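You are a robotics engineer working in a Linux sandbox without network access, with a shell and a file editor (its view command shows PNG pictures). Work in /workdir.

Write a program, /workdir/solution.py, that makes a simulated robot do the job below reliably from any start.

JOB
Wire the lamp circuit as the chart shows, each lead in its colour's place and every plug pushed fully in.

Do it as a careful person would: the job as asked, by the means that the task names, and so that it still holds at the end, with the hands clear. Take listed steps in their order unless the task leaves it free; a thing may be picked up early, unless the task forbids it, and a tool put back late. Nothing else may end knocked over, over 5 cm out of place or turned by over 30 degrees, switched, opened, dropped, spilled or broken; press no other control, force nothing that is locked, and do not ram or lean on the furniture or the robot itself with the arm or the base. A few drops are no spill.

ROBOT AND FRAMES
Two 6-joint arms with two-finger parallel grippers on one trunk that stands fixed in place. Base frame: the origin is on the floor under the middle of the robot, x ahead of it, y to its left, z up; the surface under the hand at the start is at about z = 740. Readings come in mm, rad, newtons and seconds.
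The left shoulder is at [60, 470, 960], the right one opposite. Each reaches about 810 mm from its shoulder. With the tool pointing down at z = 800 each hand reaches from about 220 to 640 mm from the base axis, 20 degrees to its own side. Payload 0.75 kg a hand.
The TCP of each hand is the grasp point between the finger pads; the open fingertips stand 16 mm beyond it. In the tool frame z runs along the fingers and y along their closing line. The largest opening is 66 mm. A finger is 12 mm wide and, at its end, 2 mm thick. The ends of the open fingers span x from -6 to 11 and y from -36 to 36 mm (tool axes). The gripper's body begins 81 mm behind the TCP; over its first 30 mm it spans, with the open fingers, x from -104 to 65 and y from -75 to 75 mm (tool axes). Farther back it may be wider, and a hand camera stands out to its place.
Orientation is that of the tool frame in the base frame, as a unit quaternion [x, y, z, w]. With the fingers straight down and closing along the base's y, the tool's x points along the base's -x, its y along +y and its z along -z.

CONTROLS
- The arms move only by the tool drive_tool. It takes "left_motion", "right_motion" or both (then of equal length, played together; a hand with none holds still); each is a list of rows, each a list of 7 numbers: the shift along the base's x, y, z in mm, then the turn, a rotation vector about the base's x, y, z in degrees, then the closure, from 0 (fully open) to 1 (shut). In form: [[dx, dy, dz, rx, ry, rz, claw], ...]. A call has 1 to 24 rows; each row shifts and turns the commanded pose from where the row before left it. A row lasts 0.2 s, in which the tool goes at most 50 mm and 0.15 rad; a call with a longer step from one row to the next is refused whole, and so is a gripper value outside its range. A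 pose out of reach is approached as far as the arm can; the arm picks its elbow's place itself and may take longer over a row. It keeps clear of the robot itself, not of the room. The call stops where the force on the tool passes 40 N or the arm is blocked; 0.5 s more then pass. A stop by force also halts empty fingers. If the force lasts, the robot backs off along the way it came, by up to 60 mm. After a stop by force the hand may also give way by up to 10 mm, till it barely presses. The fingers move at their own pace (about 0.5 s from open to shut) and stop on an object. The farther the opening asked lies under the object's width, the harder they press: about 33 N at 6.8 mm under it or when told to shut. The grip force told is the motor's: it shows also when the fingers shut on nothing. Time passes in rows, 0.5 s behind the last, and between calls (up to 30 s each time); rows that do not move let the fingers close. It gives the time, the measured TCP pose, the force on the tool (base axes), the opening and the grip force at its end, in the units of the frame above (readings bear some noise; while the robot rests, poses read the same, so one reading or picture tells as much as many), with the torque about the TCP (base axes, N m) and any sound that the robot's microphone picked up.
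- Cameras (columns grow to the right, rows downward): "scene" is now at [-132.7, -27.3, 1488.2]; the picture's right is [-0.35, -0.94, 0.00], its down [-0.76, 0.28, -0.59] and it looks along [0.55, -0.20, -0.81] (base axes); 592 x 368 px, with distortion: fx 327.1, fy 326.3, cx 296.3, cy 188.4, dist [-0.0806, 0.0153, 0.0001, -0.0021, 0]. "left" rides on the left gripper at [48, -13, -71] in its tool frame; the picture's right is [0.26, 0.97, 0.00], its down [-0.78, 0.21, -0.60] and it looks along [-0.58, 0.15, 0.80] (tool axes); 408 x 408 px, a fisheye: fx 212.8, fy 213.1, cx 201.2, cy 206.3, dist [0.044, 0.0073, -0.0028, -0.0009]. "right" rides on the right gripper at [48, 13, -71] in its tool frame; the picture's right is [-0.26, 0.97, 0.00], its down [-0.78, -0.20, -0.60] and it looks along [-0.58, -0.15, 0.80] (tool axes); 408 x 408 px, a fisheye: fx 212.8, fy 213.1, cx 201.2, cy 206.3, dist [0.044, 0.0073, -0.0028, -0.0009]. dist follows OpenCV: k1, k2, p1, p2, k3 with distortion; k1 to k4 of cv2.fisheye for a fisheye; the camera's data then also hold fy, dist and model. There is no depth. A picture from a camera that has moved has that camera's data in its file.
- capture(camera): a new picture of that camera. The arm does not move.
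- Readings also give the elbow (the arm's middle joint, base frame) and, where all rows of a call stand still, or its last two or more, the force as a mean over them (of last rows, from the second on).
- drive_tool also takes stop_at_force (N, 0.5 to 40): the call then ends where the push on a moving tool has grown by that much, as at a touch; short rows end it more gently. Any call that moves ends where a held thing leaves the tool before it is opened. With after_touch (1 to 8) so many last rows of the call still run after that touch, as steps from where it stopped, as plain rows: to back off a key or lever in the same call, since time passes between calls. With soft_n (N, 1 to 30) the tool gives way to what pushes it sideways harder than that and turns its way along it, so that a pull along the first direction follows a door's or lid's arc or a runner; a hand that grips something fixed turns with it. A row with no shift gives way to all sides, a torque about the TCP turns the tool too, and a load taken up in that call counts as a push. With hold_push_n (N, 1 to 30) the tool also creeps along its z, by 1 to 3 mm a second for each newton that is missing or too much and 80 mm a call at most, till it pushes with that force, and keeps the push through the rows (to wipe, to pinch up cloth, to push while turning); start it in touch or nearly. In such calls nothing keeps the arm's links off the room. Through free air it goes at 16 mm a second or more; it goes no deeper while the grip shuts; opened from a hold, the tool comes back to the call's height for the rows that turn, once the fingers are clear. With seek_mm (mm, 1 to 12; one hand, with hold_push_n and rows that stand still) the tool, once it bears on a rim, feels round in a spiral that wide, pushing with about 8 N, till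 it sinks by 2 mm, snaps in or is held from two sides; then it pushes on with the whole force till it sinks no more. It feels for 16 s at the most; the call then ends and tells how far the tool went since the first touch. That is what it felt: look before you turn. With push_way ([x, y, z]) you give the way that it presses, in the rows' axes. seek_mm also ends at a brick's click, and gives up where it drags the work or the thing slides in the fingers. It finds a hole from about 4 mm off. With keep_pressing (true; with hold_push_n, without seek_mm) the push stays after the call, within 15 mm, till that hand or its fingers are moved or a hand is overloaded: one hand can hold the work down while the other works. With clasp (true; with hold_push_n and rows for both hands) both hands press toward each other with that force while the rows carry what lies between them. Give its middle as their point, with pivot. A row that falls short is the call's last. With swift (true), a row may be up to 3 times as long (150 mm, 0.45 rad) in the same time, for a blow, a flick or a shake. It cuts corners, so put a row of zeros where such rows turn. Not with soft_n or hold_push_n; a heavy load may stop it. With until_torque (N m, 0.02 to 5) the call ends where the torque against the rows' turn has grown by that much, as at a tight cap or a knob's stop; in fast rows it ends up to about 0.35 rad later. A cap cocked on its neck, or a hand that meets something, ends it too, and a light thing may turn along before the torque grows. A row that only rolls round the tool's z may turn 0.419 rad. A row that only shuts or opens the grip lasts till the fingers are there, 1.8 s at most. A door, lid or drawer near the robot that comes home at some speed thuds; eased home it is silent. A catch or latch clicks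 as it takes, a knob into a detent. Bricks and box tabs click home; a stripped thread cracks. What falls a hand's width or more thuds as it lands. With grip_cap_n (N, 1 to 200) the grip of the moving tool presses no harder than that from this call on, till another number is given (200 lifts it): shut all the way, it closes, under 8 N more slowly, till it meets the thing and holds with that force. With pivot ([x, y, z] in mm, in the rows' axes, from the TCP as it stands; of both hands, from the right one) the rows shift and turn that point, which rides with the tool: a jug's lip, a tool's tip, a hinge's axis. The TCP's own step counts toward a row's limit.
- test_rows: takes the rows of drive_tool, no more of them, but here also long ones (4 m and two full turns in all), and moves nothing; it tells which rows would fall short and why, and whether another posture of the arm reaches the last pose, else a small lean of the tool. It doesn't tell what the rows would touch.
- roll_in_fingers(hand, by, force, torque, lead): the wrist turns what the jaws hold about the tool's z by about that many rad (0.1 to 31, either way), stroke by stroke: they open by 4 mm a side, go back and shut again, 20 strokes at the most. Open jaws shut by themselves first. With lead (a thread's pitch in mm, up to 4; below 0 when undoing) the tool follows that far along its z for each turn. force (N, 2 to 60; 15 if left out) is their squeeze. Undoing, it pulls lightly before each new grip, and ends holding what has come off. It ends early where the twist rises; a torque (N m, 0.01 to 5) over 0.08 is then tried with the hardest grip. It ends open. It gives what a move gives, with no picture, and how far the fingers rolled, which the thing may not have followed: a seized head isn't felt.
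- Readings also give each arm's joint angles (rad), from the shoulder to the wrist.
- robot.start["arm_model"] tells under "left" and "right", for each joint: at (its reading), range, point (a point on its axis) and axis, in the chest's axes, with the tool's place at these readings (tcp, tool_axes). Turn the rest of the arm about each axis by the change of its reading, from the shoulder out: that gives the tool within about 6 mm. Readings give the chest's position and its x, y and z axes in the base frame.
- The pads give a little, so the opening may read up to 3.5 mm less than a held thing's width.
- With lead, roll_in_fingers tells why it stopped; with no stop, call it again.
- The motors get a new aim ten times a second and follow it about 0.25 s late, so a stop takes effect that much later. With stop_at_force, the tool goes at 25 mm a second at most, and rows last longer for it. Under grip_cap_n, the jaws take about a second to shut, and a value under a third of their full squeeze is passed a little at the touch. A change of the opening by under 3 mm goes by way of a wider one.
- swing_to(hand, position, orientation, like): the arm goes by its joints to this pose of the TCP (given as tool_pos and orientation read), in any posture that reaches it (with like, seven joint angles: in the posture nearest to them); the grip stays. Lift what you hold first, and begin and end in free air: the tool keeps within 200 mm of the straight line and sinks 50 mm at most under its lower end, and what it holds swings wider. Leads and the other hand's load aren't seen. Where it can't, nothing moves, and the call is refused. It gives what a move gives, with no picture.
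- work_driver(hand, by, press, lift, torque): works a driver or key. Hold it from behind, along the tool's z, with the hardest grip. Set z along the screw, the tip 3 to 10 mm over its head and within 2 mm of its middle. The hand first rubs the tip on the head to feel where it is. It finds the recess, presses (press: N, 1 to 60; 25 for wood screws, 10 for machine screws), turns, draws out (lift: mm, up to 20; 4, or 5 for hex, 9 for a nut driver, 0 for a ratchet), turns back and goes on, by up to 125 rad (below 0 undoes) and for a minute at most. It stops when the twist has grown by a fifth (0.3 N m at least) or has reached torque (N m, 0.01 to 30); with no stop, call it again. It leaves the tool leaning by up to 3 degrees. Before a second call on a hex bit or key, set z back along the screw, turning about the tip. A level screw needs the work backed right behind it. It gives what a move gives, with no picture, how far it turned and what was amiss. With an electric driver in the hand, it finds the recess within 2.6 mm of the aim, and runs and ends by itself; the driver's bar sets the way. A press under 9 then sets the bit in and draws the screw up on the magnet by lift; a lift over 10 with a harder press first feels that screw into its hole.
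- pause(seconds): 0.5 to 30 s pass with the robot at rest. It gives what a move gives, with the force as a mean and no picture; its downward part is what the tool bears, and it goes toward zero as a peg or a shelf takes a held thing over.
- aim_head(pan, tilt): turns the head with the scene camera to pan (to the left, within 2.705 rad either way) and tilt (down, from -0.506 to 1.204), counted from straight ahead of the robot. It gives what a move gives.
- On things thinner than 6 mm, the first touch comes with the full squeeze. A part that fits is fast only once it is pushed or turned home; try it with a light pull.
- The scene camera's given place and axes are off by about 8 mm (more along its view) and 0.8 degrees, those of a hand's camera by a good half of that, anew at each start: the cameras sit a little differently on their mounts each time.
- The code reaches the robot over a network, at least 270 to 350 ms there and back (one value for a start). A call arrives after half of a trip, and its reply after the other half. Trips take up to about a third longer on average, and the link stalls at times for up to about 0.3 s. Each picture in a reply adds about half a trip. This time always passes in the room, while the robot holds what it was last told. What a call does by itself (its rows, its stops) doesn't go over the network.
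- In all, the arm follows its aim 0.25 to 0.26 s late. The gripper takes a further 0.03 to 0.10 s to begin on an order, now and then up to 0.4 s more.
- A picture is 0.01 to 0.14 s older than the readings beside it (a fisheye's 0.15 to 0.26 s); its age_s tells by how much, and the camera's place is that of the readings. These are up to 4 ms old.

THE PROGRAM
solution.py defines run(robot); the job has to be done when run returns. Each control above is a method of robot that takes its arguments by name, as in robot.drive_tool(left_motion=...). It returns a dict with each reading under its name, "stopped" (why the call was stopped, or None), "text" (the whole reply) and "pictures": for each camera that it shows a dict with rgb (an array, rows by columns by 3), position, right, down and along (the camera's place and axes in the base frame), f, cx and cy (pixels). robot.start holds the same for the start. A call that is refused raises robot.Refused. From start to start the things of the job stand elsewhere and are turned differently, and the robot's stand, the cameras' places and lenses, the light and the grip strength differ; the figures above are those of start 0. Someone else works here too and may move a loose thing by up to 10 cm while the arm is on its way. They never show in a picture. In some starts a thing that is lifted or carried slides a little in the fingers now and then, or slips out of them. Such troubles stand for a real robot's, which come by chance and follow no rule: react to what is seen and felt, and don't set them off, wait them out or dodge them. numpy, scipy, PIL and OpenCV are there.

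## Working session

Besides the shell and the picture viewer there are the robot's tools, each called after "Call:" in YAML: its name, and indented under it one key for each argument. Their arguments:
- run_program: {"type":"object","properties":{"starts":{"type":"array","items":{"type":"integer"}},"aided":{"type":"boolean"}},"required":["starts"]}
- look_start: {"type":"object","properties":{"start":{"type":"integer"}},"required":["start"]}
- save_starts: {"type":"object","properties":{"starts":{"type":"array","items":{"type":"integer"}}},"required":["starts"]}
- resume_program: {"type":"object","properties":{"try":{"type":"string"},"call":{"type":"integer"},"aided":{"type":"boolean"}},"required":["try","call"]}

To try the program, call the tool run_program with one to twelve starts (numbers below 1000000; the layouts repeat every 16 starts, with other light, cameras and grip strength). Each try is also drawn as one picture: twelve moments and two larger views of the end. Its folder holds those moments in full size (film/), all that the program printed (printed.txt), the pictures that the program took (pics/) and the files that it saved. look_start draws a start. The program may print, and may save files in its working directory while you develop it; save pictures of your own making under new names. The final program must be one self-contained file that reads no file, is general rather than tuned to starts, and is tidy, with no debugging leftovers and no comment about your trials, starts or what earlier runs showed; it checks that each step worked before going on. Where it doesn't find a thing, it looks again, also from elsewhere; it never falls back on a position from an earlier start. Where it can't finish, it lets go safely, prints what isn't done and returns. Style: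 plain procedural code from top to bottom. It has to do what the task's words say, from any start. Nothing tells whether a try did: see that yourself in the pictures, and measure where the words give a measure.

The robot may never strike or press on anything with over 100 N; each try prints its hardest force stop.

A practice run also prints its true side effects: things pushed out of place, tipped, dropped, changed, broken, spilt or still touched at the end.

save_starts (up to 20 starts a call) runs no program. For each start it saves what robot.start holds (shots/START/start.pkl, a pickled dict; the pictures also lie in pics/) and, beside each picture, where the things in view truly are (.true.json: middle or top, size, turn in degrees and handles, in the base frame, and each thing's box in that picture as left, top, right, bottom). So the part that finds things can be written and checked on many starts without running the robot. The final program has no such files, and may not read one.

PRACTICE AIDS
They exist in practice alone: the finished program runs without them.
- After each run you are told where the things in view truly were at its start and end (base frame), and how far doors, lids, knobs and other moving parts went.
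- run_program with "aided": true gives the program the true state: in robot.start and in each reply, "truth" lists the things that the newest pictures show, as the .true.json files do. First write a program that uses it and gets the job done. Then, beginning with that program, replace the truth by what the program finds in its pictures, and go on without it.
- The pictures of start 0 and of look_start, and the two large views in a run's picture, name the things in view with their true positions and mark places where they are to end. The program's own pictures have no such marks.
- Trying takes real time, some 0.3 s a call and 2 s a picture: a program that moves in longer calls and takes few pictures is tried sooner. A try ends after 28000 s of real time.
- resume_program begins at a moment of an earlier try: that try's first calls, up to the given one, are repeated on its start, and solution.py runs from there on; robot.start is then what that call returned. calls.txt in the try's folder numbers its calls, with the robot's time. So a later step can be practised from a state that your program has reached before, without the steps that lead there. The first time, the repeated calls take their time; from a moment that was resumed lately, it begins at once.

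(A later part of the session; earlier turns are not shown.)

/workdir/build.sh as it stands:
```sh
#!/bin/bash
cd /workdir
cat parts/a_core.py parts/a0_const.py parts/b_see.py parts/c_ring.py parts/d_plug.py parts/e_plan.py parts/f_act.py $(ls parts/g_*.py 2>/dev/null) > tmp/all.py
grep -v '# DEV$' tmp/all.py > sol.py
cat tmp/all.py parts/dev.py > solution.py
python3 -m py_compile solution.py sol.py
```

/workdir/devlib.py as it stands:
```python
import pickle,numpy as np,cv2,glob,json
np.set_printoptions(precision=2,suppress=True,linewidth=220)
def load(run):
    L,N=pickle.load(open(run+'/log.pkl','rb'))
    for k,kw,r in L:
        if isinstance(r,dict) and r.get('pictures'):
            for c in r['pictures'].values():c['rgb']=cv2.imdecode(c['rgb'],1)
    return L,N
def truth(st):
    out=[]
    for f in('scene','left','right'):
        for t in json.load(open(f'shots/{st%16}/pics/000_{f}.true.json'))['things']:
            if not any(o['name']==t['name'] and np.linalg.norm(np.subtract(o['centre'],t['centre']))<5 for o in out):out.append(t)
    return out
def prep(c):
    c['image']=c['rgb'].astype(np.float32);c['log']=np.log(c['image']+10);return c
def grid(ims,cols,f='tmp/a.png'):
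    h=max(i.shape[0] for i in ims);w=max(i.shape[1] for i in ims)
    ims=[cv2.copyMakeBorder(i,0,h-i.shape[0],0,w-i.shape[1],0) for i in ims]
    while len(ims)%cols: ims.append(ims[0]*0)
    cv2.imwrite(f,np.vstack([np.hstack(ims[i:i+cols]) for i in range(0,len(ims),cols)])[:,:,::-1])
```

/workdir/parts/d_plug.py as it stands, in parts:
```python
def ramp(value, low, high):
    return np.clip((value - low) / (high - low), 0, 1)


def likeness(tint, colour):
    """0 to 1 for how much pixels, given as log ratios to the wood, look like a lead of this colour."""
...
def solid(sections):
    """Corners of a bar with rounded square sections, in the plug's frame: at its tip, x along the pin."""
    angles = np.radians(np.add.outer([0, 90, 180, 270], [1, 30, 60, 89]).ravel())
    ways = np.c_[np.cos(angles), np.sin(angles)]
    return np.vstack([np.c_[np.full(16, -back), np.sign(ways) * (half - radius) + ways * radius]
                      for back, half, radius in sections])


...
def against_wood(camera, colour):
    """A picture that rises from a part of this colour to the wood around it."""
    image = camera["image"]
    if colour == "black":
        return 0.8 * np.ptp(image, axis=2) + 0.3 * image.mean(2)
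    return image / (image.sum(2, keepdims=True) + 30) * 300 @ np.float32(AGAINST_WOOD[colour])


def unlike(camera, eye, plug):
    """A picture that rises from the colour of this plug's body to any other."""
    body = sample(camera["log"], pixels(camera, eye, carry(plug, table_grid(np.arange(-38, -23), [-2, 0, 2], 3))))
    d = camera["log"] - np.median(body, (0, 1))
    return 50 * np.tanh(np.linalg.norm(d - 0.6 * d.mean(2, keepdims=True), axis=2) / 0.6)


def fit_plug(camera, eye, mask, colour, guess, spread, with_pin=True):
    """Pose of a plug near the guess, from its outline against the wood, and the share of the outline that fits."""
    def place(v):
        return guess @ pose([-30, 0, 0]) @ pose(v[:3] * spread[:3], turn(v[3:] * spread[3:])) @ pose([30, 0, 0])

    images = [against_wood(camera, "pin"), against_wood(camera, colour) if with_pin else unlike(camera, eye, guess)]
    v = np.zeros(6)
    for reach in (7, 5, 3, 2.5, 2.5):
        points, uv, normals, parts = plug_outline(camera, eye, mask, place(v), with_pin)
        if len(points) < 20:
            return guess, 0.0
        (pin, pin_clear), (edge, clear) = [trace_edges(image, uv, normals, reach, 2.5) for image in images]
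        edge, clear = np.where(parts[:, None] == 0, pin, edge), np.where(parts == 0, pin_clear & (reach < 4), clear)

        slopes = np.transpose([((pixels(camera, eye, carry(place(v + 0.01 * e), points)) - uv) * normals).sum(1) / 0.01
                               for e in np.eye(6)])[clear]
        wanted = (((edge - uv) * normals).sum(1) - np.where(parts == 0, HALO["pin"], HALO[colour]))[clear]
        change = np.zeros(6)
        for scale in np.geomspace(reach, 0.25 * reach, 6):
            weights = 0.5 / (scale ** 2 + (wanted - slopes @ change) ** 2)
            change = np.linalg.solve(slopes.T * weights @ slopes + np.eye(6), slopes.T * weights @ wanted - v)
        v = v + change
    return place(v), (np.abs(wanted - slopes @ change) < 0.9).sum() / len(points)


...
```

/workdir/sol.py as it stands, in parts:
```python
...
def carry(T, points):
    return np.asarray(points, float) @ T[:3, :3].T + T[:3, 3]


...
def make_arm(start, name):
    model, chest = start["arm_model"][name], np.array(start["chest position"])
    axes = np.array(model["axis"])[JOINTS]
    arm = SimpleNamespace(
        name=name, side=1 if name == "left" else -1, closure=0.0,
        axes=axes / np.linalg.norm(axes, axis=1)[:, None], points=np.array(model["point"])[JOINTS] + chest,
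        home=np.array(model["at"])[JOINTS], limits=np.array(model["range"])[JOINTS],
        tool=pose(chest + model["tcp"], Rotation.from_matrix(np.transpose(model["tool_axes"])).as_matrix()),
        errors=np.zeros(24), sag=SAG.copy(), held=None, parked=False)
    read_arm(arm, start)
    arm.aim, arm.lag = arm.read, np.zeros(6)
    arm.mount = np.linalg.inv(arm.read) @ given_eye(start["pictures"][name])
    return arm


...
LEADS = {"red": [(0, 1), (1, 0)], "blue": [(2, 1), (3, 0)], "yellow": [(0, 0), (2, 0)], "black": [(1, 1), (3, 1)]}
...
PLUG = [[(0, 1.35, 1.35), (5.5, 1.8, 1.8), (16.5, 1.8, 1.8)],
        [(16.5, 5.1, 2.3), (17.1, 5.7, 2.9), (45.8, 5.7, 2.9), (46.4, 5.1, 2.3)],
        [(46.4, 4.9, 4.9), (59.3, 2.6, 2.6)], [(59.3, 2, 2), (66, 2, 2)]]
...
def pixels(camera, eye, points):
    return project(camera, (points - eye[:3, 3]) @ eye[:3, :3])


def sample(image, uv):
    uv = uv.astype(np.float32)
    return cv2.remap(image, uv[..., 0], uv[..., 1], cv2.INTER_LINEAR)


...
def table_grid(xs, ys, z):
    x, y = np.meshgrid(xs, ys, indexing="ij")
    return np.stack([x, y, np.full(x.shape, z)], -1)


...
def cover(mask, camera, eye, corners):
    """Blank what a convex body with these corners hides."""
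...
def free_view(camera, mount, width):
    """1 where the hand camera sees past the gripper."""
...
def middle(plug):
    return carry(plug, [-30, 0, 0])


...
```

```bash
cd /workdir; python3 - <<'E'
s=open('parts/d_plug.py').read()
a=s.index('def unlike(');b=s.index('def fit_plug(')
s=s[:a]+s[b:]
s=s.replace('against_wood(camera, colour) if with_pin else unlike(camera, eye, guess)]','against_wood(camera, colour)]')
open('parts/d_plug.py','w').write(s)
E
./build.sh; cat > an20.py <<'E'
from rep import *
def crowding(cam,eye,mask,colour,plug,ahead,dbg=None):
    mask=mask.copy()
    for sec in PLUG: cover(mask,cam,eye,carry(plug,solid(sec)[::2]))
    own=cv2.erode(mask,np.ones((5,5),np.uint8))
    uv=pixels(cam,eye,carry(plug,table_grid(np.arange(-90,10,2),np.arange(-50,51,2),-6)))
    cols=sample(cam['log'],uv);wood=np.median(cols[(sample(mask,uv)>0.5)&(cols[...,0]-cols[...,2]>0.3)],0)
    tint=cam['log']-wood
    like={c:likeness(tint,c) for c in LEADS}
    like['black']=like['black']*ramp(tint[...,0]-tint[...,2],-0.2,-0.35)
    other=np.float32(np.max([like[c] for c in LEADS if c!=colour],0)*mask)
    out=[]
    for a in ahead:
        half=17 if a<50 else 12
        uv=pixels(cam,eye,carry(plug,np.vstack([table_grid(np.arange(-a-7,-a+14),np.arange(-half,half+1),z) for z in (-3,6)])))
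        out.append(round(float(sample(other,uv).mean()),3))
    return out,other
ims=[]
for run in sys.argv[1:]:
    L,N=load('runs/'+run);n=-1;print(run)
    for i,t,k in N:
        if t=='plan':n+=1;col,s,arm=k['colour'],k['socket'],k['arm'];row=[]
        if t=='look':lk=k;li=i
        if (t=='hover' and k['plug'] is not None) or t=='fit':
            cam=prep(L[li][2]['pictures'][lk['arm']]);mask=free_view(cam,lk['mount'],lk['width'])
            c,o=crowding(cam,lk['eye'],mask,col,k['plug'],(24,36,54,66) if t=='hover' else (36,))
            row.append(c)
            if c[-3 if t=='hover' else 0]>0.004:
                im=cam['rgb'].copy();u=pixels(cam,lk['eye'],middle(k['plug'])).astype(int);sl=np.s_[u[1]-60:u[1]+60,u[0]-60:u[0]+60]
                im=np.hstack([im[sl][::-1,::-1],cv2.cvtColor((o[sl][::-1,::-1]*255).astype(np.uint8),cv2.COLOR_GRAY2RGB)]);im=np.ascontiguousarray(im)
                cv2.putText(im,'%s %d %s %s'%(run[9:],n,t[0],c[-3 if t=='hover' else 0]),(122,12),0,0.4,(0,255,0),1);ims.append(im)
        if t=='result' and row and max(map(max,row))>0.004:print(' ',n,col[:3],k['result'],row)
grid(ims,6)
E
python3 an20.py 014_start{5,0,15,1,6,14}
```

```text
014_start5
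  2 blu in [[0.004, 0.01, 0.024, 0.02], [0.001], [0.006]]
  3 blu in [[0.0, 0.0, 0.016, 0.023], [0.001], [0.008]]
014_start0
  2 blu in [[0.003, 0.01, 0.021, 0.017], [0.004], [0.006]]
  3 blu in [[0.004, 0.006, 0.024, 0.029], [0.002], [0.006]]
014_start15
  1 red in [[0.004, 0.018, 0.0, 0.0], [0.002], [0.0]]
  2 blu no grip [[0.001, 0.007, 0.024, 0.014], [0.0, 0.0, 0.011, 0.016], [0.003], [0.017]]
  3 blu in [[0.001, 0.006, 0.022, 0.02], [0.004], [0.005]]
  8 blu in [[0.001, 0.002, 0.017, 0.019], [0.002], [0.007]]
  10 bla in [[0.0, 0.032, 0.053, 0.003], [0.122, 0.143, 0.079, 0.004], [0.144], [0.109]]
014_start1
  1 red no grip [[0.022, 0.099, 0.004, 0.0], [0.11], [0.033]]
  2 blu in [[0.003, 0.008, 0.023, 0.019], [0.002], [0.006]]
  3 blu in [[0.005, 0.01, 0.024, 0.025], [0.002], [0.002]]
  6 red in [[0.1, 0.013, 0.0, 0.0], [0.059], [0.086]]
  8 yel no grip [[0.0, 0.032, 0.051, 0.005], [0.002, 0.041, 0.053, 0.007], [0.036], [0.0]]
  9 yel in [[0.0, 0.0, 0.088, 0.048], [0.0], [0.0]]
014_start6
  2 blu in [[0.003, 0.01, 0.024, 0.022], [0.003], [0.01]]
  4 blu in [[0.005, 0.012, 0.024, 0.013], [0.005], [0.004]]
  9 yel in [[0.066, 0.054, 0.022, 0.0], [0.037], [0.043]]
014_start14
  0 red in [[0.0, 0.0, 0.017, 0.156], [0.0], [0.0]]
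  2 blu in [[0.005, 0.013, 0.021, 0.02], [0.001], [0.012]]
  3 blu in [[0.0, 0.0, 0.006, 0.023], [0.003], [0.015]]
  7 bla in [[0.0, 0.0, 0.0, 0.006], [0.0], [0.0]]
```

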